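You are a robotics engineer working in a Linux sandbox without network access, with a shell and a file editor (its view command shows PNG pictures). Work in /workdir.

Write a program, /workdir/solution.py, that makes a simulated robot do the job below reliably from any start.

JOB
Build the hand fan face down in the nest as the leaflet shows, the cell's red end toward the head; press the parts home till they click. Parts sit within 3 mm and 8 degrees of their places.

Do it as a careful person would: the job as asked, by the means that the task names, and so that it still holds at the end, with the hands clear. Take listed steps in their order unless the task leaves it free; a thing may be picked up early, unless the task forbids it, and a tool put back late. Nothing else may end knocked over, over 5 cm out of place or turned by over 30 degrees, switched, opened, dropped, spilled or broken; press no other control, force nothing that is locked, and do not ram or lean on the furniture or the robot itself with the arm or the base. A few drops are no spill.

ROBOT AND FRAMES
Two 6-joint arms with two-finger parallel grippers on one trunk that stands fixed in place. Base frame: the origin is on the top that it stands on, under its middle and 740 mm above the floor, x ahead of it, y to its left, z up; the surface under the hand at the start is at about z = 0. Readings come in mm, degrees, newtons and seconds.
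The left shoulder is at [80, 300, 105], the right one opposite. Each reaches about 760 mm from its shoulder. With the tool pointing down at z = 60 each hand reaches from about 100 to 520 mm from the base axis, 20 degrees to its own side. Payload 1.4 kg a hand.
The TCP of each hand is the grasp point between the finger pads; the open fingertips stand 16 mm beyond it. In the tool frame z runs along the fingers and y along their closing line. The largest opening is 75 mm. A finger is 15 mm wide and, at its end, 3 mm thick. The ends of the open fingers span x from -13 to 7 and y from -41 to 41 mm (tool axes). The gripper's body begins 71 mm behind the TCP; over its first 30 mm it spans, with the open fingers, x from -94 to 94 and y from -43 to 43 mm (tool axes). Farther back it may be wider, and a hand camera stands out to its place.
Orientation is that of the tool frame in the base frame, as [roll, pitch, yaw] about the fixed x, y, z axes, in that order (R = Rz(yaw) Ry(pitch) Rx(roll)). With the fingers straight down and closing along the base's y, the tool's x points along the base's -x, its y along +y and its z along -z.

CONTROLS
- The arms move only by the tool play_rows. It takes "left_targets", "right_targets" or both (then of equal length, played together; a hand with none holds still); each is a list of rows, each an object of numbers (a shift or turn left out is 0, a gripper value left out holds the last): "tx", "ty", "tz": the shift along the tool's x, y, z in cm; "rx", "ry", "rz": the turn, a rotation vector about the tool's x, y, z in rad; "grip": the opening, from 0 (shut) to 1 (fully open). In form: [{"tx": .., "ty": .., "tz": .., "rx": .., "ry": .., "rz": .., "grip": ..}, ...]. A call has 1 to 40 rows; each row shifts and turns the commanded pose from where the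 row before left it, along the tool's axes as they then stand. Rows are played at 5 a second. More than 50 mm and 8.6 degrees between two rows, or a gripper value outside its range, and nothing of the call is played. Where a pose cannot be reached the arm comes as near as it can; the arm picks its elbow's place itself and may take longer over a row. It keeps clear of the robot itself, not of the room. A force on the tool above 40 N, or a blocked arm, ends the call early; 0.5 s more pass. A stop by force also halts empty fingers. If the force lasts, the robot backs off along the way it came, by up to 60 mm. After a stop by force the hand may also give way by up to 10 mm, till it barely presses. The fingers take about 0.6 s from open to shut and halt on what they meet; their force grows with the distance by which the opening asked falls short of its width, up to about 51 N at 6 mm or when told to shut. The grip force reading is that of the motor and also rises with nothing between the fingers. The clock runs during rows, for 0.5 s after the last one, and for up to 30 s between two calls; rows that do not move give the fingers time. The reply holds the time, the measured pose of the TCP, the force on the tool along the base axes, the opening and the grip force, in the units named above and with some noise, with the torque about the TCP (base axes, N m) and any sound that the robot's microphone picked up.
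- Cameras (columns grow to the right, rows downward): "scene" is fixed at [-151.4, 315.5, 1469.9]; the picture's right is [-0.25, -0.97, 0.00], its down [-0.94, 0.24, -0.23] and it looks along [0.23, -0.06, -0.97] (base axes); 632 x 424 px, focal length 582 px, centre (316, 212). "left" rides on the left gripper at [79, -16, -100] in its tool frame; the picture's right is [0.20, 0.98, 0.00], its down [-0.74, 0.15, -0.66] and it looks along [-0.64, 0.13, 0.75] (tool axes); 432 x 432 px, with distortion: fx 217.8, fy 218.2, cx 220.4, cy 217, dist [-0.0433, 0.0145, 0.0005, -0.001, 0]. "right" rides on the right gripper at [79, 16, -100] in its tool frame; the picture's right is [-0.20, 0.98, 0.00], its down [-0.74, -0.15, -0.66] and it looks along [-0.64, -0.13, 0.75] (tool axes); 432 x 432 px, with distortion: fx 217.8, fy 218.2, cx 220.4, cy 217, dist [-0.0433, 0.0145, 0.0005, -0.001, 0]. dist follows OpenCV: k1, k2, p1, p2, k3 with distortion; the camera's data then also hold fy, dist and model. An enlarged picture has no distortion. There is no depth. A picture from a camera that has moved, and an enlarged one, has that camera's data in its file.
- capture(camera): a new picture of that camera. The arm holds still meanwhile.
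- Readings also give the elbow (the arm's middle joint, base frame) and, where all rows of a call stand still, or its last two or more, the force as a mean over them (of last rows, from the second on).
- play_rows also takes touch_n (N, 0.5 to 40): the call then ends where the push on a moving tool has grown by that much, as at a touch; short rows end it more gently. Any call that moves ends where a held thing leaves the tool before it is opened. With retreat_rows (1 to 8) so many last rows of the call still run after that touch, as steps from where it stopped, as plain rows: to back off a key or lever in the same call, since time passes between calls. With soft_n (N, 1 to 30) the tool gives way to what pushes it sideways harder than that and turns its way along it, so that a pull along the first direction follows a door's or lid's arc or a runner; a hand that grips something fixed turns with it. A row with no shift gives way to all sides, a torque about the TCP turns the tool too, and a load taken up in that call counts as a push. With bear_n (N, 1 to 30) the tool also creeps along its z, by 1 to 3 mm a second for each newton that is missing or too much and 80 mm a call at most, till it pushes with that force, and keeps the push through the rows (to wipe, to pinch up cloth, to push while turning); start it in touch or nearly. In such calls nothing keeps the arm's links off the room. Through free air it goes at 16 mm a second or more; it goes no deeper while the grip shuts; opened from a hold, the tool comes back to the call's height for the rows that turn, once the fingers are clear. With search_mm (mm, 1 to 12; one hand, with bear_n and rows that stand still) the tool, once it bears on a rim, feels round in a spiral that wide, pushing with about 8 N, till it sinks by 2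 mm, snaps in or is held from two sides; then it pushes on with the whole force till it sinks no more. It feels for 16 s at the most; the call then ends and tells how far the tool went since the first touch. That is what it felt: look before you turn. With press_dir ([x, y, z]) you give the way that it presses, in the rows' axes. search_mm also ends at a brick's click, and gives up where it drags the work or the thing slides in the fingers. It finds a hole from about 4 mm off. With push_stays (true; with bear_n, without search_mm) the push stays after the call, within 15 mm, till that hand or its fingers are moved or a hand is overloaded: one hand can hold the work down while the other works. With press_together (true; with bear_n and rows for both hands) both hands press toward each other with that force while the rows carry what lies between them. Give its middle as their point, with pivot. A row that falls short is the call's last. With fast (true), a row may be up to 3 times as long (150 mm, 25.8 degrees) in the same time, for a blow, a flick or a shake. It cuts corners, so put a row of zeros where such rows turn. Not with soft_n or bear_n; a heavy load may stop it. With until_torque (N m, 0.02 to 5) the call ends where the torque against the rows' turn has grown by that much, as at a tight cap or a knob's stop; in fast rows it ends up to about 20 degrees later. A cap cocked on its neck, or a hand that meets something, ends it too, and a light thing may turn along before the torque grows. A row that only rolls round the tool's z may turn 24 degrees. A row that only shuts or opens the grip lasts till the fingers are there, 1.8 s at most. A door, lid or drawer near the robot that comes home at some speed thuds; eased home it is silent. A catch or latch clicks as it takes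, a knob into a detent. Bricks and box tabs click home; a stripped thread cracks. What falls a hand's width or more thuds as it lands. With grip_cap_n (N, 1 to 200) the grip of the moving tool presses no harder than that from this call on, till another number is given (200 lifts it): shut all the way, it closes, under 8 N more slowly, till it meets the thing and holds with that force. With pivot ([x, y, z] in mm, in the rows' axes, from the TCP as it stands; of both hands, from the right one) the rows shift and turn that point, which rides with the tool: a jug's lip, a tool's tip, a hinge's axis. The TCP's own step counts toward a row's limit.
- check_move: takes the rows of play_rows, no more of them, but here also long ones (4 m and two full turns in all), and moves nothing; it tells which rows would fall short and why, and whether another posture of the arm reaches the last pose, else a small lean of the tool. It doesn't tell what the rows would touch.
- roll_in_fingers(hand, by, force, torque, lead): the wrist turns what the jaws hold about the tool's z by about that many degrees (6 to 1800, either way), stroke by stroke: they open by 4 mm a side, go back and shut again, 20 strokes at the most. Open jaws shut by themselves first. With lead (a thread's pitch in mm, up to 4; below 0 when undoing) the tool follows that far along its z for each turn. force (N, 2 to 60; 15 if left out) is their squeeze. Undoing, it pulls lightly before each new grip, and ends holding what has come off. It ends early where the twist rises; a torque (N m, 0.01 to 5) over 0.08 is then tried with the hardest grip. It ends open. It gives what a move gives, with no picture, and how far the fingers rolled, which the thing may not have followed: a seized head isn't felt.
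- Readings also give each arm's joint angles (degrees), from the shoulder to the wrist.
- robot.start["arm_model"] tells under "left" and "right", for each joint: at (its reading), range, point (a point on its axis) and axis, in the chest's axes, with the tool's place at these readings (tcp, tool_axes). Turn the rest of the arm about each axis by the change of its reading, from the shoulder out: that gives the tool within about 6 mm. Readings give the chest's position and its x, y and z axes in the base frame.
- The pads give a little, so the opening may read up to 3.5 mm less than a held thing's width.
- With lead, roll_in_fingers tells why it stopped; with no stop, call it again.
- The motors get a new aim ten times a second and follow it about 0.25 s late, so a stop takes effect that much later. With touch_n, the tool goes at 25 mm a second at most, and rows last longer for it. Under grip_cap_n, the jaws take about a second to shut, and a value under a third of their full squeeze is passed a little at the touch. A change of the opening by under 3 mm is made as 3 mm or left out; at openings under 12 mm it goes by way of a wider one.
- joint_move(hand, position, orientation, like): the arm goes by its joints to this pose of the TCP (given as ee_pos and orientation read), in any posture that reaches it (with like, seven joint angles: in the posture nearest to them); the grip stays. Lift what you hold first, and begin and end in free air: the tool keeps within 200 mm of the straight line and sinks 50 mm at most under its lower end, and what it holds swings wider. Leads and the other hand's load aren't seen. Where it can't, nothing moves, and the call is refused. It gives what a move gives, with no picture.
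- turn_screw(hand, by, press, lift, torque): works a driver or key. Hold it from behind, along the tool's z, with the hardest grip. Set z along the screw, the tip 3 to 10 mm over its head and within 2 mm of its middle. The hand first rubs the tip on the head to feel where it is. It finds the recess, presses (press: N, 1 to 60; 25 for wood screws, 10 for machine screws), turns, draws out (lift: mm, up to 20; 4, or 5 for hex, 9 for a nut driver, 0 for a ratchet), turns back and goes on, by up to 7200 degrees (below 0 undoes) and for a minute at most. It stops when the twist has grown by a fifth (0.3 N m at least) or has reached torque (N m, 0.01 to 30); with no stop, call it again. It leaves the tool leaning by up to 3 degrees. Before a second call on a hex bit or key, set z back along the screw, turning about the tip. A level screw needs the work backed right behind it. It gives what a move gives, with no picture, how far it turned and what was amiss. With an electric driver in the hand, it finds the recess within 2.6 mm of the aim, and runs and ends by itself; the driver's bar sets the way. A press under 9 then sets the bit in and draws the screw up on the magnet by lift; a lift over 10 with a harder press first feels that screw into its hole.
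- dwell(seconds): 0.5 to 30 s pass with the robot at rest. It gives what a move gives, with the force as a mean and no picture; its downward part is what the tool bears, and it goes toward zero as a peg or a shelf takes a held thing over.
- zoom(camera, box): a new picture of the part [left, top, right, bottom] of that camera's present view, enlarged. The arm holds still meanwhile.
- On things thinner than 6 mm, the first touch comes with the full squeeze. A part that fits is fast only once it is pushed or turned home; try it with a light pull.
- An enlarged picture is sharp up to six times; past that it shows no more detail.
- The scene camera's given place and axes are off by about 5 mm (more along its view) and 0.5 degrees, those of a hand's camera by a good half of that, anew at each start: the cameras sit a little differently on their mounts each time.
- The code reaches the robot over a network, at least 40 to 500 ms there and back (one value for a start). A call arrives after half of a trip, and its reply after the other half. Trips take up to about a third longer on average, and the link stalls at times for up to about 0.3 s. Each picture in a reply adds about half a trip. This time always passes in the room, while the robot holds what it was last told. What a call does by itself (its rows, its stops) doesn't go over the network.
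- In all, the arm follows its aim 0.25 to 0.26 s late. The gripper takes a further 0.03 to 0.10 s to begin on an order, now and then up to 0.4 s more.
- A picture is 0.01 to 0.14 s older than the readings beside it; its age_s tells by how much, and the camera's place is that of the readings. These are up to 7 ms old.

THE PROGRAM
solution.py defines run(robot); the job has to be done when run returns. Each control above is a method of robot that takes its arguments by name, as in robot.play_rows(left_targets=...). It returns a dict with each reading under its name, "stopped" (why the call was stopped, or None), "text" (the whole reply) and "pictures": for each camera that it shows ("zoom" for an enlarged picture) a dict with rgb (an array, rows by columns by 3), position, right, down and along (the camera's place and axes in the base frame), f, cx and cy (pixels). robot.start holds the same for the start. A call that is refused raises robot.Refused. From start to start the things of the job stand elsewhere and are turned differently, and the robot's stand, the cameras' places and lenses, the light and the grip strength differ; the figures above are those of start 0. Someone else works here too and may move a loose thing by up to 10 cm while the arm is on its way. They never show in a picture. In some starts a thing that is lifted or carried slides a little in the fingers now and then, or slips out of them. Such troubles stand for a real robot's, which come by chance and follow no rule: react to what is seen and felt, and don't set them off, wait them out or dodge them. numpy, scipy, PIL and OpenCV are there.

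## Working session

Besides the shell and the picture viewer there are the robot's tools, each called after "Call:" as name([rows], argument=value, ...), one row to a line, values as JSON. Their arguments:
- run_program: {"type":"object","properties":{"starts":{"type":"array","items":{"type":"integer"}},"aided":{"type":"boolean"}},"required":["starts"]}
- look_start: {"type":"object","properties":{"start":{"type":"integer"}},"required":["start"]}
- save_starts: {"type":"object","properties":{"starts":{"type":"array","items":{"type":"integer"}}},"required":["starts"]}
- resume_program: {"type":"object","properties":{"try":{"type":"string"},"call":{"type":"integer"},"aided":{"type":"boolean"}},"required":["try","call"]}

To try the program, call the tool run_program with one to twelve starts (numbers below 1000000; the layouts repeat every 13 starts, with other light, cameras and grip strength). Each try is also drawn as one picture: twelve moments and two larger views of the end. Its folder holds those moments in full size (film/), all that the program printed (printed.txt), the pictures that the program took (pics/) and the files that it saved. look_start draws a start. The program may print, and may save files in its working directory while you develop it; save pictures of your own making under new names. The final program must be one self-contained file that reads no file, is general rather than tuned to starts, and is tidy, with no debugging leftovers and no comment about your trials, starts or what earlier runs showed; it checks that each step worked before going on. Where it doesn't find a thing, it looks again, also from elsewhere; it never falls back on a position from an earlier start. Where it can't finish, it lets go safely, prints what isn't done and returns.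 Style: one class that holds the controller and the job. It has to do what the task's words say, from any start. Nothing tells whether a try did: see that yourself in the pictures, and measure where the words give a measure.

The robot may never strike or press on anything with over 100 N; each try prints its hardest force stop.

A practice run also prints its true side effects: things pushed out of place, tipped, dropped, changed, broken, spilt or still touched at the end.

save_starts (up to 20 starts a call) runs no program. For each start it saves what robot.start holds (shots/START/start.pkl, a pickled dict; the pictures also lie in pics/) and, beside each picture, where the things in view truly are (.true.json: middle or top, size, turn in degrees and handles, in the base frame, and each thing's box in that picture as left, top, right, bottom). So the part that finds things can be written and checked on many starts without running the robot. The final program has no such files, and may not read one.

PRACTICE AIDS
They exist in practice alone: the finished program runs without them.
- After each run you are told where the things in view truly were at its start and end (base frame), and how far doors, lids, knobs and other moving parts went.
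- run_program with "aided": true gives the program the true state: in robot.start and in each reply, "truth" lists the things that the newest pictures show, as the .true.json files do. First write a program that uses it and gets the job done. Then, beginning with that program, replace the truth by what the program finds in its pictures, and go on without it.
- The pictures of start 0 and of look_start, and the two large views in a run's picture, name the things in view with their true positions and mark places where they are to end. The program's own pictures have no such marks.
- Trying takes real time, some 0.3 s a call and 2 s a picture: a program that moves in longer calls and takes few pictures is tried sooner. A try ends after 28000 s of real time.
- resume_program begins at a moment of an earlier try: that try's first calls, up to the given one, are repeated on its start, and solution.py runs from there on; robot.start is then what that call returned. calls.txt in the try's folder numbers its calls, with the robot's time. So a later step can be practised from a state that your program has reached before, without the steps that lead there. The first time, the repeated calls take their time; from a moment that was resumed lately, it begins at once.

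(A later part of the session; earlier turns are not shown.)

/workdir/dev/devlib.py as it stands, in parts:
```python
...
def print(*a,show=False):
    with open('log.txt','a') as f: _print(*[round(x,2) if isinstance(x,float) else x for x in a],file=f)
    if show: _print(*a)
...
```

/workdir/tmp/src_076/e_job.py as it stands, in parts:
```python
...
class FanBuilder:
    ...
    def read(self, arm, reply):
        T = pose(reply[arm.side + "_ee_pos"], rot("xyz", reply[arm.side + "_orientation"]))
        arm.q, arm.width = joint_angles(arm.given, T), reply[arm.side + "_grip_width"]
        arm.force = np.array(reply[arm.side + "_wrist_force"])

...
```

View /workdir/tmp/m.png

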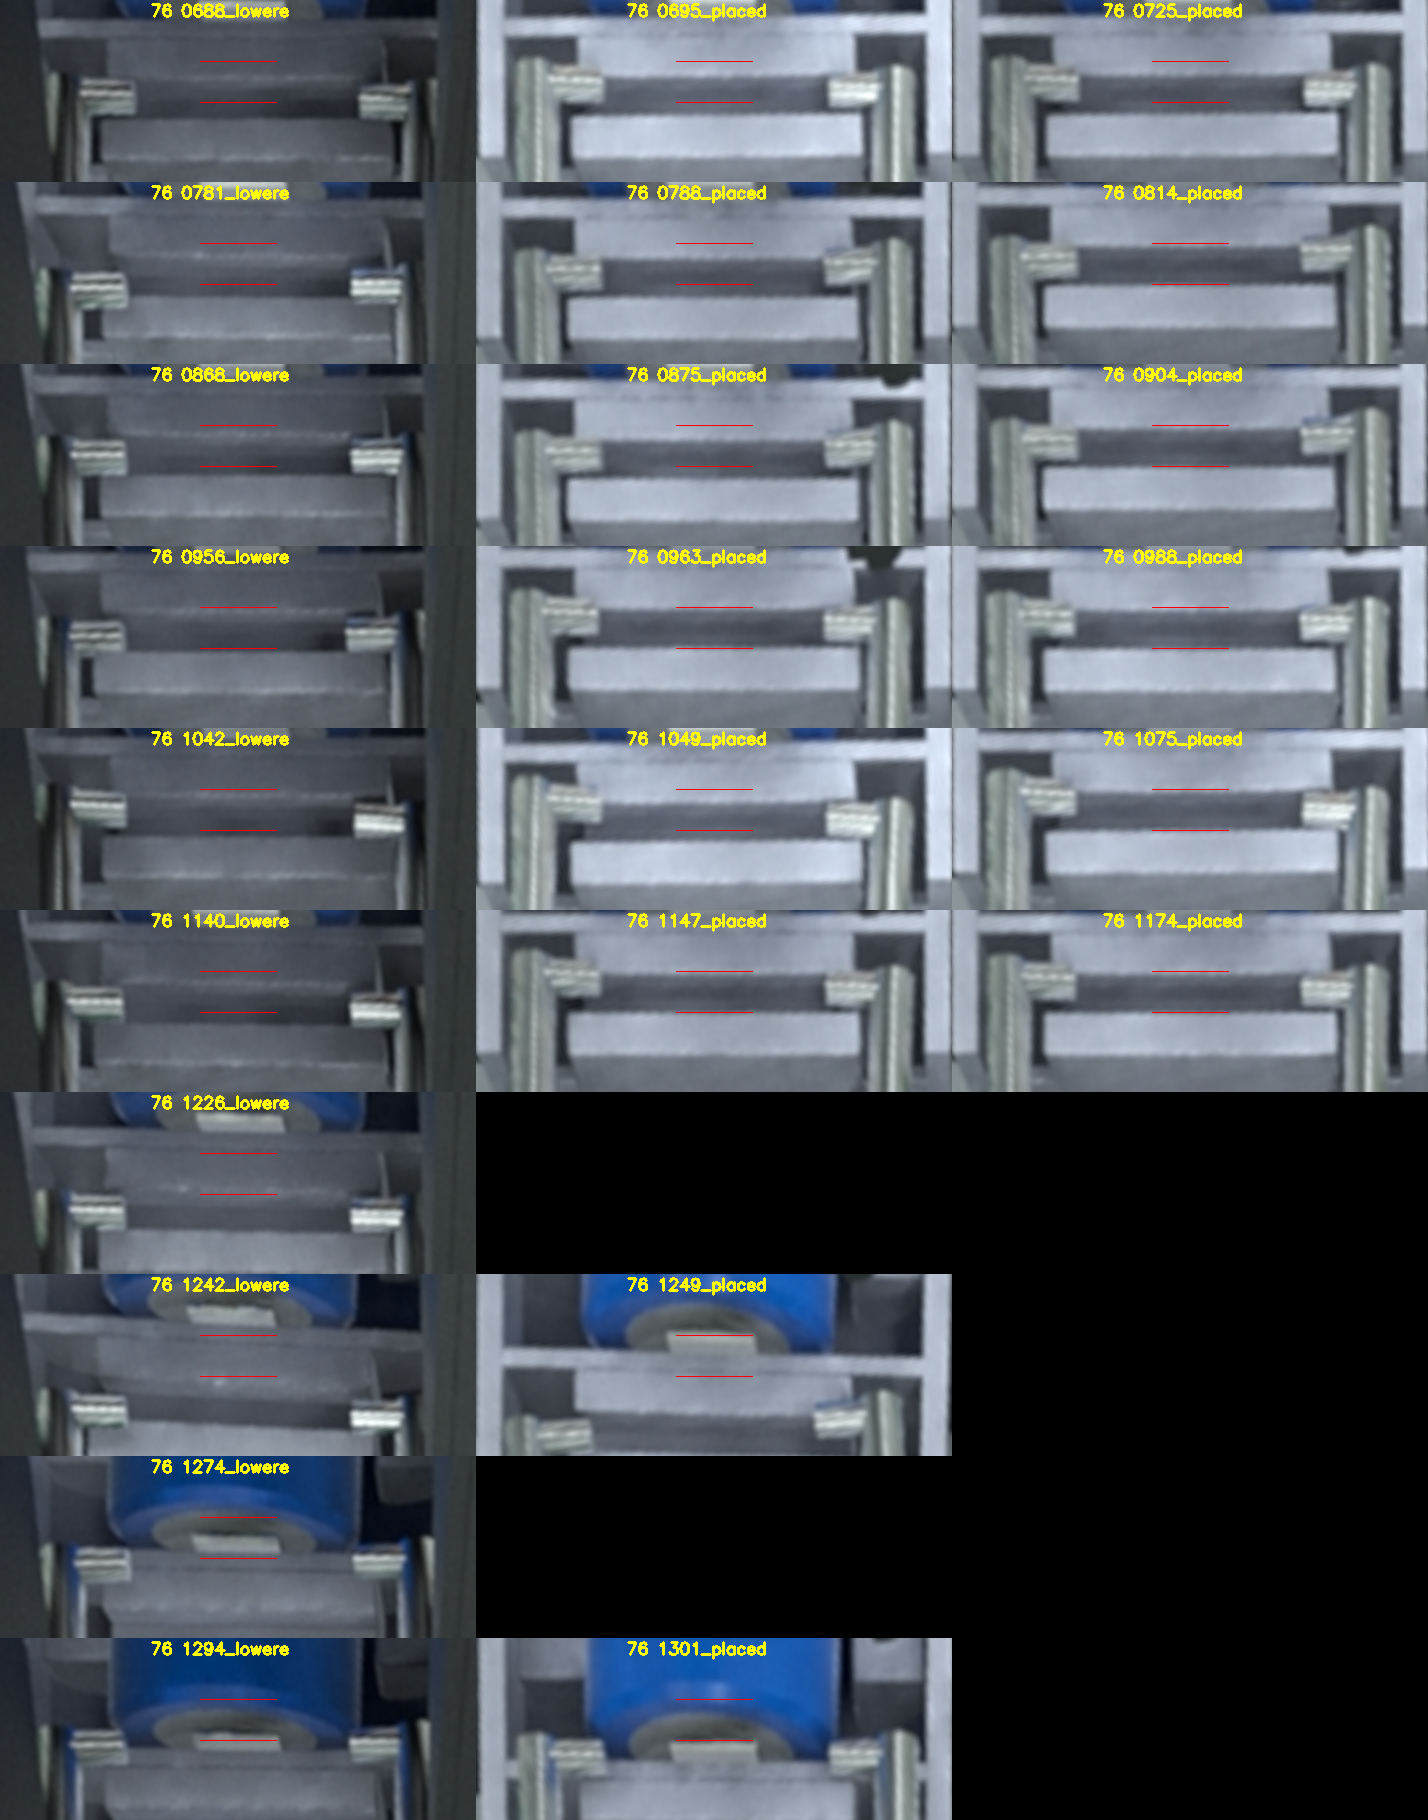

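```bash
cd /workdir; cat > tmp/t7.py <<'E'
import re,glob,sys
import numpy as np
def vec(s): return [float(x) for x in s.split()]
for d in sorted(sum([glob.glob('runs/%s_start*'%b) for b in sys.argv[1:]],[])):
    L=open(d+'/log.txt').read().split('\n')
    try: a=next(i for i,l in enumerate(L) if l.startswith('plan wire loop'))
    except StopIteration: continue
    b=next((i for i,l in enumerate(L) if 'built wire loop' in l),len(L))
    st=int(d.split('start')[1]); out=[]; plan=''
    for i in range(a,b):
        l=L[i]
        if l.startswith('plan wire'): plan=' '.join(l.split()[3:])
        if l.startswith('  lowered'): low=vec(re.findall(r'\[([^]]*)\]',l)[0]); fz=vec(re.findall(r'\[([^]]*)\]',l)[1])[2]
        if l.startswith('  placed'): pl=vec(re.findall(r'\[([^]]*)\]',l)[0])
        if l.startswith('  push'):
            o=vec(re.findall(r'\[([^]]*)\]',l)[0]); f=vec(re.findall(r'\[([^]]*)\]',l)[1])
            snap=any('snap' in x for x in L[i-3:i+3])
            print('%s L%2d %-22s low y%5.1f z%4.1f f%4.1f | placed x%5.2f y%5.2f yaw%5.1f | push %2s off %5.1f %5.1f %5.1f F %4.1f %4.1f %4.1f %s'%(d[5:],st%13,plan,low[1],low[2],fz,pl[0],pl[1],pl[5],l.split()[1],*o,*f,'SNAP' if snap else ''))
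E
python3 tmp/t7.py 055 062 076
```

```text
055_start49 L10 left direct 0.96 0     low y -0.3 z 2.5 f 0.4 | placed x-0.37 y-0.33 yaw -0.1 | push 19 off   0.7   0.4  -2.8 F  3.2  0.1 20.3 SNAP
055_start50 L11 left direct 0.22 15    low y -0.9 z 2.1 f 2.0 | placed x-0.01 y 0.73 yaw -1.0 | push 24 off   0.0  -0.1  -2.5 F -0.8 -0.6 23.2 
055_start50 L11 left direct 0.22 15    low y -0.9 z 2.1 f 2.0 | placed x-0.05 y-0.18 yaw -0.2 | push 19 off   0.3  -0.5  -3.2 F  1.2  1.0 18.8 SNAP
055_start51 L12 left direct 0.72 15    low y -0.9 z 2.6 f 2.8 | placed x-0.55 y-0.28 yaw -0.8 | push 19 off  -0.3   0.6  -3.1 F  0.8 -1.6 17.6 SNAP
055_start53 L 1 right direct 0.67 15   low y -0.1 z 1.7 f 3.0 | placed x 0.46 y 0.91 yaw  0.8 | push 24 off   0.1  -0.7  -2.3 F -0.1  2.3 24.9 
055_start53 L 1 right direct 0.67 15   low y -0.1 z 1.7 f 3.0 | placed x 0.43 y 0.01 yaw  0.5 | push 29 off  -0.8  -1.5  -4.0 F -0.6  1.2 27.4 
055_start53 L 1 right direct 0.67 15   low y -0.1 z 1.7 f 3.0 | placed x 0.40 y-0.06 yaw  1.0 | push 29 off  -1.2  -1.5  -4.2 F -1.7  1.1 28.2 
055_start53 L 1 right direct 0.67 15   low y -1.3 z 2.9 f 5.7 | placed x 0.26 y-0.24 yaw -0.1 | push 24 off   0.9   0.3  -4.0 F  0.0  0.2 24.2 
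055_start53 L 1 right direct 0.67 15   low y -1.3 z 2.9 f 5.7 | placed x 0.11 y-0.84 yaw -0.4 | push 14 off   0.6  -0.4  -2.6 F -1.8  0.3 14.6 SNAP
055_start54 L 2 left direct 0.7 15     low y -1.2 z 3.2 f 5.4 | placed x 0.15 y 0.18 yaw -0.6 | push 24 off  -1.8   0.2  -3.2 F -0.2 -0.5 24.1 SNAP
055_start55 L 3 right direct 0.87 0    low y -1.3 z 2.7 f 6.6 | placed x 0.41 y 0.74 yaw  0.4 | push 24 off  -0.8  -1.8  -3.2 F  0.2  0.6 23.5 
055_start55 L 3 right direct 0.87 0    low y -1.3 z 2.7 f 6.6 | placed x 0.54 y 0.31 yaw  0.7 | push 29 off  -2.5  -3.3  -4.6 F  0.1  0.2 24.9 SNAP
055_start56 L 4 left direct 0.93 0     low y -0.6 z 2.4 f 2.2 | placed x-0.52 y-0.02 yaw -2.5 | push 24 off   0.3   0.1  -3.6 F -0.2 -0.1 26.0 
055_start56 L 4 left direct 0.93 0     low y -0.6 z 2.4 f 2.2 | placed x-0.25 y 0.06 yaw -1.4 | push 29 off  -0.9   1.4  -6.2 F  0.7 -0.4 28.8 
055_start56 L 4 left direct 0.93 0     low y -0.6 z 2.4 f 2.2 | placed x-0.22 y 0.07 yaw -1.7 | push 29 off  -0.7   2.5  -6.0 F -0.4 -0.7 27.0 
055_start56 L 4 left direct 0.93 0     low y -0.4 z 2.9 f 3.6 | placed x 0.18 y-0.24 yaw -1.0 | push 19 off   0.7   0.3  -3.5 F  1.1 -1.6 20.1 SNAP
055_start57 L 5 left direct 0.93 0     low y -0.3 z 1.7 f 3.0 | placed x-0.15 y-0.18 yaw -0.2 | push 19 off   0.4   1.4  -3.2 F  0.7 -1.1 18.4 SNAP
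055_start58 L 6 left direct 0.94 0     low y -1.3 z 1.9 f 2.5 | placed x 0.13 y-0.13 yaw -0.1 | push 19 off   0.5   1.2  -3.2 F -1.2 -0.7 16.2 SNAP
055_start59 L 7 left direct 0.73 15    low y -1.0 z 1.9 f 2.8 | placed x 0.25 y 0.90 yaw -0.6 | push 19 off   1.4   0.6  -3.2 F  0.4 -0.1 19.6 SNAP
055_start60 L 8 left direct 0.79 0     low y -0.5 z 2.2 f 4.0 | placed x-0.06 y 0.16 yaw -1.2 | push 24 off   1.1   0.8  -3.5 F  0.0  0.2 24.4 
055_start60 L 8 left direct 0.79 0     low y -0.5 z 2.2 f 4.0 | placed x 0.05 y 0.24 yaw -1.1 | push 29 off  -1.3   1.7  -4.9 F  0.5  0.2 26.3 
055_start60 L 8 left direct 0.79 0     low y -0.5 z 2.2 f 4.0 | placed x-0.09 y 0.16 yaw -1.1 | push 29 off  -1.4   2.3  -5.3 F  0.1 -1.0 26.3 
055_start60 L 8 left direct 0.79 0     low y -1.2 z 2.8 f 4.6 | placed x-0.39 y 0.27 yaw -2.0 | push 24 off  -0.9   1.9  -2.9 F  0.7 -0.1 24.9 
055_start60 L 8 left direct 0.79 0     low y -1.2 z 2.8 f 4.6 | placed x-0.26 y 0.27 yaw -1.9 | push 29 off  -1.2   2.2  -5.2 F -0.8 -1.8 27.0 
055_start60 L 8 left direct 0.79 0     low y -1.2 z 2.8 f 4.6 | placed x-0.38 y 0.85 yaw -2.0 | push 29 off  -0.2   1.2  -4.7 F  0.4 -1.0 26.8 
055_start60 L 8 left direct 0.79 0     low y -1.0 z 2.7 f 2.6 | placed x 0.14 y 0.53 yaw  0.1 | push 19 off   0.2   1.1  -3.5 F  0.3 -0.3 19.0 SNAP
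062_start61 L 9 left direct 0.95 0     low y -1.3 z 2.7 f 4.5 | placed x-0.15 y 0.17 yaw -1.7 | push 24 off   0.5   1.4  -2.3 F -0.2 -0.6 23.6 
062_start61 L 9 left direct 0.95 0     low y -1.3 z 2.7 f 4.5 | placed x-0.05 y 0.06 yaw -1.2 | push 29 off  -1.1   1.6  -4.9 F  0.3 -1.4 27.4 
062_start61 L 9 left direct 0.95 0     low y -1.3 z 2.7 f 4.5 | placed x-0.05 y 0.82 yaw -1.4 | push 29 off  -1.6   1.4  -4.9 F  0.4 -1.3 27.8 
062_start61 L 9 left direct 0.95 0     low y -1.0 z 2.8 f 5.0 | placed x 0.20 y 0.87 yaw  0.3 | push 19 off   1.1   0.3  -3.0 F  1.1 -0.4 19.6 SNAP
062_start62 L10 left direct 0.66 15    low y -1.7 z 3.1 f 5.5 | placed x 0.31 y-0.02 yaw -0.0 | push 24 off   1.1  -0.1  -3.5 F  1.0 -1.3 23.1 SNAP
062_start63 L11 left direct 0.21 15    low y -1.0 z 2.4 f 2.8 | placed x 0.18 y-0.01 yaw -0.5 | push 19 off   1.1   0.1  -3.8 F  0.2  1.0 18.2 SNAP
062_start65 L 0 left direct 0.36 0     low y -1.3 z 2.8 f 6.5 | placed x 0.01 y-0.23 yaw -0.6 | push 19 off   0.1   1.0  -3.6 F -0.5 -0.8 14.5 SNAP
062_start66 L 1 right direct 0.67 15   low y -1.2 z 2.7 f 2.7 | placed x 0.34 y-0.11 yaw -0.1 | push 19 off  -0.2   0.6  -3.2 F  2.4  1.1 17.5 SNAP
062_start67 L 2 left direct 0.46 15    low y -0.7 z 2.2 f 3.5 | placed x 0.29 y-0.09 yaw -0.1 | push 24 off  -0.4   0.0  -4.0 F  0.9  0.2 24.3 
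062_start67 L 2 left direct 0.46 15    low y -0.7 z 2.2 f 3.5 | placed x 0.12 y-0.10 yaw -1.2 | push 19 off   0.6   0.4  -2.8 F  0.9 -1.5 19.4 SNAP
062_start68 L 3 right direct 0.87 0    low y -2.2 z 2.3 f 5.5 | placed x 0.36 y 0.20 yaw  0.3 | push 24 off  -0.8  -1.6  -2.1 F -1.7  2.6 23.1 
062_start68 L 3 right direct 0.87 0    low y -2.2 z 2.3 f 5.5 | placed x 0.60 y 0.10 yaw  0.9 | push 29 off  -1.3  -2.6  -4.6 F  0.4  0.9 26.1 
062_start68 L 3 right direct 0.87 0    low y -2.2 z 2.3 f 5.5 | placed x 0.51 y 0.10 yaw  1.1 | push 29 off  -1.8  -3.0  -4.5 F  1.0  0.7 27.3 
062_start68 L 3 right direct 0.87 0    low y -1.2 z 2.1 f 3.4 | placed x 0.27 y-0.02 yaw  0.4 | push 19 off  -0.2  -0.4  -3.7 F -0.4 -0.6 18.7 SNAP
062_start69 L 4 left direct 0.93 0     low y -0.6 z 2.8 f 0.2 | placed x 1.28 y 0.08 yaw -0.2 | push 14 off   1.0   0.2  -3.5 F  0.9 -0.3 15.7 SNAP
062_start70 L 5 left direct 0.93 0     low y -0.6 z 2.5 f 2.7 | placed x 0.19 y 0.03 yaw  0.1 | push 24 off   1.2   0.7  -1.8 F  0.3 -0.9 23.1 
062_start70 L 5 left direct 0.93 0     low y -0.6 z 2.5 f 2.7 | placed x 0.15 y 0.08 yaw  0.1 | push 29 off  -0.9   2.4  -4.5 F  1.8  0.4 28.4 
062_start70 L 5 left direct 0.93 0     low y -0.6 z 2.5 f 2.7 | placed x 0.15 y 0.11 yaw  0.4 | push 29 off  -0.5   1.3  -4.6 F  0.3  0.9 26.1 
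062_start70 L 5 left direct 0.93 0     low y -1.2 z 2.5 f 4.0 | placed x-0.29 y-0.14 yaw -1.0 | push 19 off  -0.4   1.0  -3.4 F  0.6 -1.2 18.9 SNAP
062_start71 L 6 left direct 0.94 0     low y -0.4 z 2.3 f 2.7 | placed x 0.06 y 0.56 yaw -0.1 | push 19 off   0.5   0.3  -2.8 F -0.2 -0.1 18.7 SNAP
062_start72 L 7 left direct 0.72 15    low y -0.8 z 2.1 f 3.1 | placed x 0.21 y-0.18 yaw -1.0 | push 19 off  -0.4   0.7  -3.0 F  0.6 -0.6 17.2 SNAP
076_start73 L 8 left direct 0.72 15    low y -0.8 z 2.7 f 3.5 | placed x-0.00 y 0.01 yaw -0.6 | push 19 off   0.4   0.4  -2.9 F  1.0  0.0 18.4 SNAP
076_start74 L 9 left direct 0.95 0     low y -1.2 z 2.7 f 5.2 | placed x-0.06 y-0.14 yaw -1.1 | push 24 off  -0.4   1.5  -3.1 F -0.7 -0.5 22.6 
076_start74 L 9 left direct 0.95 0     low y -1.2 z 2.7 f 5.2 | placed x 0.04 y-0.03 yaw -0.2 | push 19 off   0.4   1.2  -3.4 F -0.2  1.0 17.4 SNAP
076_start75 L10 left direct 0.65 15    low y -1.2 z 2.5 f 3.6 | placed x 0.79 y 0.08 yaw  0.9 | push 24 off   1.2   0.1  -2.5 F  1.3  0.0 24.5 
076_start75 L10 left direct 0.65 15    low y -1.2 z 2.5 f 3.6 | placed x 1.00 y 0.13 yaw  0.6 | push 29 off   0.1   1.1  -4.4 F  0.6 -0.3 28.2 
076_start76 L11 left direct 0.19 15    low y -1.3 z 3.0 f 4.6 | placed x 0.07 y 0.05 yaw -1.3 | push 24 off   0.7   0.9  -2.8 F -0.8 -1.2 24.6 
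076_start76 L11 left direct 0.19 15    low y -1.3 z 3.0 f 4.6 | placed x 0.04 y 0.15 yaw -1.4 | push 29 off  -1.1   1.2  -5.2 F  0.1 -0.7 28.8 
076_start76 L11 left direct 0.19 15    low y -1.6 z 2.9 f 6.1 | placed x 0.15 y 0.04 yaw  0.4 | push 24 off   1.5  -0.8  -2.2 F  0.5 -0.8 22.9 
076_start76 L11 left direct 0.19 15    low y -1.6 z 2.9 f 6.1 | placed x 0.19 y 0.88 yaw  0.4 | push 29 off  -0.7   0.5  -3.6 F  1.2  0.3 25.7 
076_start76 L11 left direct 0.19 15    low y -0.7 z 2.6 f 3.4 | placed x 0.20 y 0.04 yaw  0.6 | push 24 off   1.5   0.4  -1.9 F -0.9 -0.6 22.7 
076_start76 L11 left direct 0.19 15    low y -0.7 z 2.6 f 3.4 | placed x 0.18 y 0.90 yaw  0.3 | push 29 off  -0.9   1.7  -4.8 F -0.1 -0.2 27.5 
076_start76 L11 left direct 0.19 15    low y -0.4 z 2.6 f 0.7 | placed x-0.33 y 0.94 yaw -1.5 | push 24 off  -0.0   0.1  -2.6 F  0.2 -1.0 25.8 
076_start76 L11 left direct 0.19 15    low y -0.4 z 2.6 f 0.7 | placed x-0.24 y 0.90 yaw -1.3 | push 29 off  -0.3   0.8  -4.6 F  1.2 -1.9 27.7 
076_start76 L11 left direct 0.19 15    low y -0.5 z 2.0 f 1.3 | placed x-0.54 y 0.22 yaw -3.2 | push 24 off   1.2   0.4  -2.3 F  0.2 -0.6 24.1 
076_start76 L11 left direct 0.19 15    low y -0.5 z 2.0 f 1.3 | placed x-0.40 y 0.77 yaw -2.5 | push 29 off   0.1   1.1  -4.7 F  0.5 -1.4 27.9 
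076_start76 L11 left direct 0.19 15    low y -1.2 z 3.2 f 4.5 | placed x-0.39 y 0.97 yaw -2.2 | push 24 off   0.4   1.2  -2.1 F  0.5 -1.1 25.6 
076_start76 L11 left direct 0.19 15    low y -1.2 z 3.2 f 4.5 | placed x-0.26 y 0.85 yaw -1.6 | push 29 off   0.3   0.6  -4.6 F  0.6 -0.5 27.8 
076_start77 L12 left direct 0.72 15    low y -1.0 z 2.9 f 3.3 | placed x 0.15 y-0.53 yaw  0.3 | push 19 off   0.8   0.8  -3.6 F -0.3  0.5 18.5 SNAP
076_start78 L 0 left direct 0.37 0     low y -2.1 z 2.6 f 5.6 | placed x-0.26 y 0.15 yaw -2.0 | push 24 off   0.1   1.1  -2.5 F -0.8 -0.6 23.9 
076_start78 L 0 left direct 0.37 0     low y -2.1 z 2.6 f 5.6 | placed x-0.30 y 0.26 yaw -1.5 | push 29 off  -1.5   2.3  -3.8 F -0.4 -0.7 27.4 
076_start78 L 0 left direct 0.37 0     low y -0.9 z 2.2 f 6.2 | placed x-0.44 y-0.09 yaw -1.4 | push 24 off  -0.8   1.7  -4.0 F  0.5 -0.7 21.1 SNAP
076_start79 L 1 right direct 0.67 15   low y -0.8 z 1.6 f 2.8 | placed x 0.01 y 0.15 yaw -0.7 | push 24 off  -1.5  -1.6  -3.5 F -0.1 -0.8 22.7 
076_start79 L 1 right direct 0.67 15   low y -0.8 z 1.6 f 2.8 | placed x 0.03 y-0.07 yaw -0.7 | push 19 off   1.5  -0.6  -3.2 F  1.1  1.8 18.1 SNAP
076_start80 L 2 left direct 0.45 15    low y -1.1 z 2.1 f 1.6 | placed x 0.26 y-0.59 yaw  0.1 | push 24 off   0.1   0.7  -4.1 F  1.0 -0.6 24.6 SNAP
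076_start81 L 3 right direct 0.87 0    low y -1.6 z 2.7 f 2.9 | placed x 0.36 y-0.30 yaw  0.9 | push 24 off   0.6  -1.9  -3.1 F  0.3  1.0 22.1 
076_start81 L 3 right direct 0.87 0    low y -1.6 z 2.7 f 2.9 | placed x 0.40 y-0.22 yaw -0.2 | push 24 off  -0.1  -1.4  -3.4 F  0.9 -0.1 21.2 SNAP
076_start82 L 4 left direct 0.93 0     low y -0.0 z 2.7 f 2.0 | placed x 0.15 y-0.34 yaw -0.1 | push 19 off   0.3   0.3  -4.3 F -0.6 -1.2 19.5 SNAP
076_start83 L 5 left direct 0.93 0     low y -1.4 z 1.9 f 1.0 | placed x-0.70 y 0.08 yaw -1.5 | push 24 off   0.6   1.7  -2.8 F  0.0 -0.7 22.7 
076_start83 L 5 left direct 0.93 0     low y -1.4 z 1.9 f 1.0 | placed x-0.81 y-0.06 yaw -2.1 | push 29 off  -1.5   2.1  -5.0 F  0.8 -0.3 25.4 
076_start84 L 6 left direct 0.94 0     low y -0.5 z 2.8 f 3.9 | placed x 0.28 y-0.24 yaw -0.6 | push 24 off   0.3   1.9  -3.1 F -0.5 -0.5 22.7 
076_start84 L 6 left direct 0.94 0     low y -0.5 z 2.8 f 3.9 | placed x 0.60 y-0.18 yaw  0.9 | push 19 off   1.2   1.1  -3.3 F  0.0 -0.6 18.0 SNAP
```

```bash
cd /workdir; cat src/e_job.py
```

```text
# ---------------------------------------------------------------- the job


class FanBuilder:
    """Controller of both arms and the job that they do."""

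    def __init__(self, robot):
        self.robot = robot
        self.arms = [self.new_arm(side) for side in ("left", "right")]
        self.parts = new_parts()
        self.things = {part.name: part for part in [new_part("pallet", pallet(), 180), *self.parts]}
        self.places = {}
        self.built = {"nest": np.eye(4)}
        self.mast, self.assembly, self.nest, self.nest_sights = mast(), nest(), None, []
        self.mat, self.paper = (np.zeros(mat_points().shape[:2], kind) for kind in (bool, int))
        self.clicks = 0
        self.failed, self.doubts = [], []
        self.random = np.random.default_rng(0)
        self.remap()

    def new_arm(self, side):
        start = self.robot.start
        base = np.add(start["arm_model"][side]["point"][0], start["chest position"])[:2]
        arm = SimpleNamespace(side=side, base=base, outward=np.sign(base[1]), lens=start["pictures"][side], load=None,
                              lead=np.zeros(6), sag=np.zeros(6), play=np.zeros(6), errors=np.zeros(6),
                              calibrated=False, bulk=None)
        arm.given = arm.build = SimpleNamespace(stand=pose([*base, 0]), flange=np.eye(4))
        arm.rest = joint_angles(arm.given, self.post(arm, 75 * arm.outward, 200, 130))
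        self.read(arm, start)
        arm.home = arm.q
        arm.mount = inv(tool_pose(arm.given, arm.q)) @ camera_pose(arm.lens)
        return arm

    # ------------------------------------------------------------ moving

    def read(self, arm, reply):
        T = pose(reply[arm.side + "_ee_pos"], rot("xyz", reply[arm.side + "_orientation"]))
        arm.q, arm.width = joint_angles(arm.given, T), reply[arm.side + "_grip_width"]
        arm.force = np.array(reply[arm.side + "_wrist_force"])

    def joints(self, arm):
        """True joint angles."""
        return arm.q + arm.play + arm.errors

    def hand(self, arm):
        """True pose of the tool."""
        return tool_pose(arm.build, self.joints(arm))

    def play(self, arm, rows, **options):
        reply = self.robot.play_rows(**{arm.side + "_targets": rows}, **options)
        self.read(arm, reply)
        self.heard(reply) #D
        self.listen(reply)
        if arm.load and (arm.width < arm.load.width / 2 or "left the tool" in reply["text"]):
            part, T = arm.load.part, self.hand(arm) @ arm.load.pose
            arm.lead = np.zeros(6)
            self.forget(part, apply(T, part.middle), T)
            self.let_go(arm, arm.width + 8, 25)
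            raise RuntimeError("the %s slipped out of the fingers" % part.name)
        return reply

    def listen(self, reply):
        """Counts the catches that take and those that let go again."""
        for line in reply["text"].splitlines():
            if line.startswith("heard"):
                self.clicks += line.count("snap") + line.count("click") - line.count("pop")

    def command(self, arm, aims, still=0):
        """Plays joint aims (as the motors read them) as rows. The present aim lies arm.lead ahead of the reading."""
        poses = [tool_pose(arm.given, arm.q + arm.lead)]
        for q in aims:
            poses += straight(poses[-1], tool_pose(arm.given, q), 45, 8.3)
        steps = [np.r_[D[:3, 3] / 10, rotvec(D)].tolist() for A, B in zip(poses, poses[1:]) for D in [inv(A) @ B]]
        rows = [dict(zip(("tx", "ty", "tz", "rx", "ry", "rz"), step)) for step in steps] + [{}] * still
        for first in range(0, len(rows), 40):
            reply = self.play(arm, rows[first:first + 40])
            if reply["stopped"] or "out of reach" in reply["text"]:
                arm.lead = np.zeros(6)
                return False
        arm.lead = aims[-1] - arm.q
        return True

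    def rebase(self, arm, lead):
        """Puts all that the aim is ahead by, beyond the given lead, down to sag: later aims then make up for it."""
        arm.sag, arm.lead = arm.sag + arm.lead - lead, lead

    def follow(self, arm, path):
        """Moves through true joint angles in free air, each joint led by as much as its friction holds it back."""
        aims, lead, before = [], np.zeros(6), self.joints(arm)
        for q in path:
            step, before = q - before, q
            lead = np.clip(lead + step * 8, -FRICTION, FRICTION)
            arm.play = np.where(np.abs(step) > 0.02, -BACKLASH * np.sign(step), arm.play)
            aims.append(q - arm.errors - arm.play + lead)
        done = self.command(arm, aims, still=1)
        self.rebase(arm, lead * done)
        return done

    def slide(self, arm, T, step=15):
        return self.follow(arm, [joint_angles(arm.build, P) for P in straight(self.hand(arm), T, step)])

    def settle(self, arm, T, point=(0, 0, TIP), within=(0.6, 0.3, 0.3, 0.5), tries=8):
        """Brings a point of the tool to where it is at T, using only the joints that move it most finely.

        within: how far off it may stay (mm) for the shoulder and two wrist joints, and (degrees) for the roll."""
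        fine = [1, 3, 4, 5]
        for _ in range(tries):
            q, hand = self.joints(arm), self.hand(arm)
            J = jacobian(arm.build, q, apply(hand, point))[:, fine]
            roll = np.degrees(rotvec(inv(hand) @ T)[2])
            roll *= abs(roll) > within[3]
            step = np.linalg.solve(J[:, :3], apply(T, point) - apply(hand, point) - roll * J[:, 3])
            step = np.append(step * (np.abs(step) * np.linalg.norm(J[:, :3], axis=0) > within[:3]), roll)
            print("      settle", apply(T, point) - apply(hand, point), step) #D
            if not step.any():
                return True
            aim = np.zeros(6)
            aim[fine] = 0.85 * step
            lead = FRICTION * np.sign(aim)
            self.command(arm, [arm.q + aim + lead], still=1)
            self.rebase(arm, lead)
        return False

    def dipped(self, arm, q, depth):
        """Joint angles at which the shoulder alone has brought the fingertips lower by the depth."""
        slope = jacobian(arm.build, q, apply(tool_pose(arm.build, q), [0, 0, TIP]))[2, 1]
        return q - np.eye(6)[1] * depth / slope

    def bear(self, arm, T, point, force):
        """Pushes down at a point that rides with the tool: the soft joints are aimed beyond the pose T."""
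        q, start = joint_angles(arm.build, T), arm.q + arm.lead
        give = -force * jacobian(arm.build, q, apply(T, point))[2] / STIFFNESS
        aim = q - arm.errors - arm.play + give + np.clip(give, -FRICTION, FRICTION)
        return self.command(arm, np.linspace(start, aim, 2 + int(np.abs(aim - start).max() / 1.2))[1:], still=2)

    def relax(self, arm, strain=0):
        """Takes the push off, leaving the tool where it is. The strain is what passed for sag since the touch."""
        self.rebase(arm, arm.lead + strain)
        self.command(arm, np.linspace(arm.q + arm.lead, arm.q, 4)[1:], still=1)

    def stand(self, arm, row, **options):
        """Plays a row that leaves the aim as it is, and reads where the tool has come to rest."""
        aim = arm.q + arm.lead
        self.play(arm, [row], **options)
        arm.lead = aim - arm.q

    def grip(self, arm, width, force=200):
        self.stand(arm, {"grip": float(np.clip(width / 75, 0, 1))}, grip_cap_n=force)

    # ------------------------------------------------------------ keeping clear

    def remap(self, without=(), also=()):
        """Maps the heights of all that is known."""
        heights = np.float32(behind_mat(self.mat, self.paper, 415))
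        paint_heights(heights, self.mast, np.eye(4))
        self.no_mat = cv2.dilate(np.uint8(heights > 0), round_kernel(6))
        foot = solid([box(-36, 36, -100, 100, 0, 0.3), box(-24, 24, -80, 80, 0, 20), disc(36, 0, 70)])
        for shape, T in [*[(foot, pose([*arm.base, 0])) for arm in self.arms], *self.standing(without), *also]:
            paint_heights(heights, shape, T)
        self.maps = widened(heights)

    def standing(self, without=()):
        """Shapes and poses of the assembly and the loose things."""
        loose = [(self.things[name].shape, T) for name, T in self.places.items() if name not in without]
        return loose + [(self.assembly, self.nest)] * (self.nest is not None and "nest" not in without)

    def finger_room(self, T, width, margin):
        return headroom(self.maps[margin], apply(T, both_fingers(width)))

    def other(self, arm):
        return next(other for other in self.arms if other is not arm)

    def room_beside(self, arm, points):
        """How far points are from the other arm, which is parked unless its bulk is noted."""
        other = self.other(arm)
        if other.bulk is None:
            return room_from_arm(other, other.rest, points).min()
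        return min(room_from_arm(other, other.q, points).min(), other.bulk.query(points)[0].min() - 12)

    def body_room(self, arm, q, T, width, margin):
        """Room above the mapped things and beside the other arm, to which the robot's own limit goes by the readings."""
        points, both = arm_points(arm.build, q, T, width), both_fingers(width, 4)
        beside = self.room_beside(arm, np.vstack([points, apply(T, both)]))
        if beside < 35:
            as_read = apply(tool_pose(arm.given, q - arm.errors), both)
            beside = min(beside, room_from_arm(self.other(arm), self.other(arm).rest, as_read).min())
        return min(headroom(self.maps[margin], points), beside - margin / 2)

    def airy(self, arm, q, margin):
        """Whether the arm and what it holds are clear of everything by the margin."""
        T, gap = tool_pose(arm.build, q), min(margin, 10)
        if room_in_joints(arm, q) < 1 or room_from_self(arm, q, arm.width) < 3 + gap / 2:
            return False
        if min(self.body_room(arm, q, T, arm.width, margin), self.finger_room(T, arm.width, margin)) < gap:
            return False
        return arm.load is None or headroom(self.maps[margin], apply(T @ arm.load.pose, arm.load.part.shape.V)) > gap

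    def eased(self, arm, T):
        """Joint angles for a pose on the way; where the wrist cannot bend enough, the tool leans outward."""
        return np.minimum(joint_angles(arm.build, T), arm.errors + [np.inf, np.inf, np.inf, 84, np.inf, np.inf])

    def swing(self, arm, a, b):
        """Joint angles from a (left out) to b, the tool keeping to an even slope."""
        heights = [tool_pose(arm.build, q)[2, 3] for q in (a, b)]
        for n in range(int(np.abs(b - a).max() / 9) + 1, 200):
            poses = [tool_pose(arm.build, a + (b - a) * k / n) for k in range(n + 1)]
            for T, z in zip(poses, np.linspace(*heights, n + 1)):
                T[2, 3] = z
            steps = np.array([offset(A, B) for A, B in zip(poses, poses[1:])])
            if np.linalg.norm(steps[:, :3], axis=1).max() < 32 and np.linalg.norm(steps[:, 3:], axis=1).max() < 0.12:
                return [self.eased(arm, T) for T in poses[1:]]

    def clear_swing(self, arm, a, b, margin):
        return all(self.airy(arm, q, margin) for q in self.swing(arm, a, b)[::-1])

    def rise(self, arm, *poses):
        """Joint angles along straight lines through the poses, the first left out."""
        return [self.eased(arm, T) for A, B in zip(poses, poses[1:]) for T in straight(A, B, 20)]

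    def way_out(self, arm, T, height, margin):
        """Joint angles from a pose out into free air: up to the height at least, and if need be toward open space."""
        roll = np.clip(joint_angles(arm.build, T)[5], -100, 100)
        haven = self.post(arm, self.bearing(arm, T[:3, 3]), 240, 130) @ spin("z", roll)
        for share in (0, 0.1, 0.2, 0.4, 0.7, 1):
            for z in np.arange(max(height, T[2, 3] + 15 * (share > 0)), 220, 12):
                above = raised(T, z - T[2, 3])
                out = nudged(above, share * offset(above, haven))
                if self.airy(arm, self.eased(arm, out), margin):
                    return self.rise(arm, T, above, out)
        return None

    def detour(self, arm, a, b, margin):
        """Stops on a free way between two postures, found among chance postures ever further from the direct one."""
        trees = [[[a]], [[b]]]
        for n in range(500):
            stray = min(1, 0.15 + n / 200) * self.random.uniform(-1, 1, 6) * [220, 220, 100, 0.3, 0.5, 0.8]
            q = self.eased(arm, nudged(tool_pose(arm.build, a + (b - a) * self.random.random()), stray))
            if not self.airy(arm, q, margin):
                continue
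            links = []
            for tree in trees:
                nearest = sorted(tree[1:], key=lambda stops: np.abs(stops[-1] - q).sum())[:2]
                for stops in tree[:1] + nearest:
                    if self.clear_swing(arm, stops[-1], q, margin):
                        tree.append(stops + [q])
                        links.append(tree[-1])
                        break
            if len(links) == 2:
                return links[0] + links[1][-2::-1]
        return None

    def route(self, arm, goal, margin):
        """A free way to the goal: up, across and down, or else round about.

        A load is carried low. An empty hand stays above any loose part, wherever that may lie by now."""
        start, last = self.hand(arm), [joint_angles(arm.build, goal)]
        least = 80 * (np.linalg.norm(offset(start, goal)[:2]) > 40 and not arm.load)
        for height in np.arange(max(least, min(start[2, 3], goal[2, 3])), max(140, start[2, 3], goal[2, 3]) + 13, 12):
            A, B = (raised(T, max(0, height - T[2, 3])) for T in (start, goal))
            a, b = self.eased(arm, A), self.eased(arm, B)
            if self.airy(arm, a, margin) and self.clear_swing(arm, a, b, margin):
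                return self.rise(arm, start, A) + self.swing(arm, a, b) + self.rise(arm, B, goal)[:-1] + last
        up, down = (self.way_out(arm, T, least, margin) for T in (start, goal))
        stops = up and down and self.detour(arm, up[-1], down[-1], margin)
        return stops and up + [q for a, b in zip(stops, stops[1:]) for q in self.swing(arm, a, b)] + down[::-1] + last

    def post(self, arm, bearing, radius, height, lean=0):
        """The tool pointing down, or leaning outward, square to the arm."""
        return pose([*arm.base, height]) @ spin("z", bearing) @ pose([radius, 0, 0]) @ DOWN @ spin("y", -lean)

    def bearing(self, arm, point):
        return np.degrees(np.arctan2(*(point[:2] - arm.base)[::-1]))

    def reach(self, arm, goal):
        """Takes the tool to the goal if there is a free way, and tells whether there was."""
        other = self.other(arm)
        if not other.parked and other.bulk is None:
            self.park(other)
        path = self.route(arm, goal, 12) or self.route(arm, goal, 3) or self.route(arm, goal, 0)
        if path is None:
            print("NO WAY", arm.side, goal.round(4).tolist()) #D
            self.checkpoint("noway") #D
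            return False
        arm.parked, arm.way_back = False, ([self.joints(arm)] + path)[::-1]
        path = [q for q, before in zip(path, [self.joints(arm)] + path) if np.abs(q - before).max() > 1e-3]
        if path and not self.follow(arm, path):
            self.back_off(arm)
            raise RuntimeError("the %s arm was stopped on its way" % arm.side)
        return True

    def back_off(self, arm):
        """Moves a stopped hand a little toward open space, so that its next way is another one."""
        T = self.hand(arm)
        toward = offset(T, self.post(arm, self.bearing(arm, T[:3, 3]), 240, 130))[:2]
        self.slide(arm, pose([*15 * unit(toward), 6]) @ T, 6)

    def travel(self, arm, goal):
        if not self.reach(arm, goal):
            raise RuntimeError("no free way for the %s arm" % arm.side)

    def park(self, arm):
        self.travel(arm, tool_pose(arm.build, arm.rest))
        arm.parked = True

    # ------------------------------------------------------------ looking

    def zoom(self, camera, centre, half):
        reply = self.robot.zoom(camera=camera, box=[int(v) for v in (*centre - half, *centre + half)])
        self.heard(reply, True) #D
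        self.listen(reply)
        return reply["pictures"]["zoom"]

    def look(self, arm, point=None, radius=None):
        """An enlarged picture of a ball round the point, or the whole view."""
        lens = arm.lens
        size = lens["rgb"].shape[0]
        centre, half = np.full(2, size / 2), size / 2
        if point is not None:
            X = apply(inv(self.hand(arm) @ arm.mount), point)
            ray = X[:2] / max(X[2], 1)
            half = int(np.clip(lens["f"] * radius / max(X[2], 1) * np.sqrt(1 + ray @ ray), size / 12, size / 2))
            centre = np.clip(ray * lens["f"] + [lens["cx"], lens["cy"]], half, size - half).astype(int)
        self.stand(arm, {})
        view = as_view(self.zoom(arm.side, centre, half), self.hand(arm) @ arm.mount)
        view.screens = [(gripper(arm.width, 1.0), self.hand(arm))]
        return view

    def overhead(self, point=None, radius=None):
        """The scene camera's picture of the surroundings of a point, or its whole view."""
        lens = self.robot.start["pictures"]["scene"]
        size = np.array(lens["rgb"].shape[1::-1])
        centre = half = size / 2
        if point is not None:
            view = as_view(lens, camera_pose(lens))
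            half = size * np.clip(radius * pixels_per_mm(view, point) / size[1], 1 / 12, 1 / 2)
            centre = np.clip(project(view, point), half, size - half)
        picture = self.zoom("scene", centre, half)
        return as_view(picture, camera_pose(picture))

    def note_mat(self, view, reach):
        """Marks where the view shows bare mat, and votes on whether the rest is paper or cardboard."""
        points = mat_points()
        uv = project(view, points).clip(-9, 9999)
        shown = (np.linalg.norm(points - view.T[:3, 3], axis=-1) < reach) & inside(view, uv)
        shown &= sample(np.float32(cv2.dilate(screened(view), round_kernel(8))), uv) == 0
        bare = sample(np.float32(green(view, 0.11)), uv) > 0.9
        r, _, b = sample(view.smooth, uv).transpose(2, 0, 1)
        self.mat |= shown & bare
        self.paper += (shown & ~bare) * np.where(r - b > 0.17 * (r + b), -3, r > 110)

    # ------------------------------------------------------------ the nest, and what it tells of the arms

    def spot_nest(self, view, look, step):
        """Searches a wide view for the nest, round points a step apart, and checks the best guesses enlarged."""
        guesses = []
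        for point in grid(range(120, 400, step), range(-400, 401, step), [0]):
            if inside(view, project(view, point)):
                poses = [pose(point) @ spin("z", a) @ pose([0, 60, 0]) for a in range(0, 360, 6)]
                guesses += [fit([(view, self.assembly)], T, [9, 9, 9, 2, 2, 5], 5, count=400)
                            for T in search(view, self.assembly, poses, 0.58 * step, 3, keep=2)]
        for guess in sorted(guesses, key=lambda g: -g.gain)[:3]:
            near = look(apply(guess.T, [0, -60, 10]), 140)
            seen = fit([(near, self.assembly)], guess.T, [9, 9, 12, 2, 2, 5], 5)
            print("nest guess", seen.T[:3, 3], heading(seen.T), seen.met) #D
            if seen.met > 0.45:
                return pose(ground(near, project(near, seen.T[:3, 3])), rot("z", heading(seen.T)))
        return None

    def seek_nest(self):
        """Looks for the nest with the hands' cameras."""
        for bearing in (-30, 0, -60):
            for arm in self.arms:
                self.grip(arm, 0)
                self.travel(arm, self.post(arm, bearing * arm.outward, 250, 200, 15))
                T = self.spot_nest(self.look(arm), lambda point, radius: self.look(arm, point, radius), 65)
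                if T is not None:
                    return T
        raise RuntimeError("the nest is not to be seen")

    def measure_mount(self, arm):
        """Finds how the camera sits on the hand from the outlines of the fingers; tells whether they were clear."""
        sights = []
        for width in (10, 70):
            self.grip(arm, width)
            for y in {0} if width < 20 else {-width / 2, width / 2}:
                view = self.look(arm, apply(self.hand(arm), [0, y, 8]), 20)
                view.T, view.screens = arm.mount, []
                shape = solid(fingers(arm.width, sections=FINGER[:4]))
                shape.sharp[:] = False
                sights.append((view, shape))
        self.grip(arm, 0)
        fits = []
        for shift in sorted(grid(range(-8, 9, 4), range(-8, 9, 4), [0]), key=np.linalg.norm):
            fits += [fit(sights, pose(arm.mount[:3, :3] @ (shift + [0, 0, depth])), [6, 6, 6, 0.25, 0.25, 0.25], 2.5,
                         expected=np.eye(4)) for depth in (-8, 0, 8)]
            best = max(fits, key=lambda f: f.met)
            if best.met > 0.5:
                break
        print("mount", arm.side, offset(np.eye(4), best.T).round(3), best.met) #D
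        if best.met > 0.35:
            arm.mount = inv(best.T) @ arm.mount
        return best.met > 0.35

    def views_of(self, arm, points, lowest, tries):
        """Postures in free air from which the hand's camera has the points in view, not too low in the picture."""
        found = []
        bounds = (-35, 150, 95, -15, -25, -70), (35, 400, 190, 15, 20, 70)
        for aside, radius, height, *turns in self.random.uniform(*bounds, (tries, 6)):
            T = self.post(arm, self.bearing(arm, points.mean(0)) + aside, radius, height) @ spin("xyz", turns)
            X = apply(inv(T @ arm.mount), points)
            rays = X[:, :2] / np.maximum(X[:, 2:], 1)
            if np.abs(rays).max() < 0.9 and rays[:, 1].max() < lowest and X[:, 2].mean() < 420:
                q = joint_angles(arm.build, T)
                found += [q] * bool(room_in_joints(arm, q) > 4 and self.airy(arm, q, 21))
        return found

    def viewpoints(self, arm, count):
        """Postures, as unlike as may be, that show the nest."""
        found = np.array(self.views_of(arm, apply(self.nest, grid([-50, 50], [-165, 45], [10])), 0.45, 2500))
        if len(found) < count:
            raise RuntimeError("the %s hand cannot get a view of the nest" % arm.side)
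        marks = np.c_[found[:, 1:3], found[:, 1:4].sum(1), found[:, 4:]] / [30, 40, 20, 15, 50]
        chosen = [np.argmin(np.linalg.norm(marks - marks.mean(0), axis=1))]
        while len(chosen) < count:
            chosen.append(np.argmax(np.linalg.norm(marks[:, None] - marks[chosen], axis=2).min(1)))
        return found[chosen[:1] + sorted(chosen[1:], key=lambda k: found[k, 5])]

    def calibrate(self, arm):
        """Looks at the nest from several postures to learn the errors of the arm's readings."""
        for q in self.viewpoints(arm, 8):
            if not (self.airy(arm, q, 6) and self.reach(arm, tool_pose(arm.build, q))):
                continue
            arm.calibrated = arm.calibrated or self.measure_mount(arm)
            if not arm.calibrated:
                continue
            known = sum(sight[0] is arm for sight in self.nest_sights)
            view = self.look(arm, apply(self.nest, [0, -60, 10]), 115 if known else 150)
            self.keep(view, "calib") #D
            guesses = search(view, self.assembly, [self.nest @ spin("z", a) for a in (-6, -3, 0, 3, 6)],
                             20 if known else 55, 2)
            seen = best_fit(view, self.assembly, guesses, [20, 20, 20, 4, 4, 4], 5)
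            if seen.met > 0.4:
                spread = 1.5 * seen.spread + spread_of([0.5, 0.5, 0.4, 0.1, 0.1, 0.1])
                weight = np.linalg.cholesky(np.linalg.inv(spread)).T
                self.nest_sights.append((arm, arm.q + arm.play, inv(view.T) @ seen.T, weight))
                self.solve_errors()
        print(arm.side, "errors", arm.errors, "flange", arm.build.flange[:3, 3], "stand", arm.build.stand[:3, 3], "sights", len(self.nest_sights)) #D
        if sum(sight[0] is arm for sight in self.nest_sights) < 3:
            raise RuntimeError("the %s hand's camera does not recognise the nest" % arm.side)
        self.remap()

    def solve_errors(self):
        """Joint errors, builds and the nest's pose that agree best with all sights of the nest.

        These leave a common shift open; it is fixed by taking the first reading of each hand as about right."""
        arms = [arm for arm in self.arms if arm.calibrated]
        sigma = np.r_[0.7, 0.7, 1, 2, 2, 2, 0.7, 0.4, 1.2, np.radians([0.25] * 3), 8, 2, 4, 0.7, 0.7]

        def adopt(x):
            self.nest = pose([x[0], x[1], 0], rot("z", x[2]))
            for arm, values in zip(arms, x[3:].reshape(len(arms), -1) * sigma):
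                arm.errors = values[:6]
                arm.build = SimpleNamespace(stand=arm.given.stand @ pose(values[12:15], rot("xy", values[15:])),
                                            flange=pose(values[6:9], turn(values[9:12])))

        def misses(x):
            adopt(x)
            at_home = [offset(tool_pose(arm.given, arm.home), tool_pose(arm.build, arm.home + arm.errors))[:2] / [2, 4]
                       for arm in arms]
            return np.concatenate([x[3:], *at_home] + [
                weight @ offset(self.nest, tool_pose(arm.build, q + arm.errors) @ arm.mount @ seen)
                for arm, q, seen, weight in self.nest_sights])

        start = np.r_[self.nest[:2, 3], heading(self.nest), np.zeros(len(sigma) * len(arms))]
        adopt(least_squares(misses, start, loss="soft_l1", f_scale=2.5).x)

    def get_ready(self):
        """Draws the hands back from the leaflet, finds the nest and gets to know both arms."""
        for arm in self.arms:
            self.slide(arm, self.post(arm, 0, 185, 130), 30)
            arm.parked = True
        for arm in self.arms:
            self.park(arm)
        view = self.overhead()
        rough = self.spot_nest(view, self.overhead, 200)
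        self.note_mat(view, np.inf)
        self.nest = self.seek_nest() if rough is None else rough
        self.remap()
        self.arms.sort(key=lambda arm: np.linalg.norm(arm.base - self.nest[:2, 3]))
        for arm in self.arms:
            self.calibrate(arm)
        self.mat[:], self.paper[:] = False, 0
        if rough is not None:
            view.T = self.nest @ inv(rough) @ view.T
            self.note_mat(view, np.inf)
        self.remap()
```

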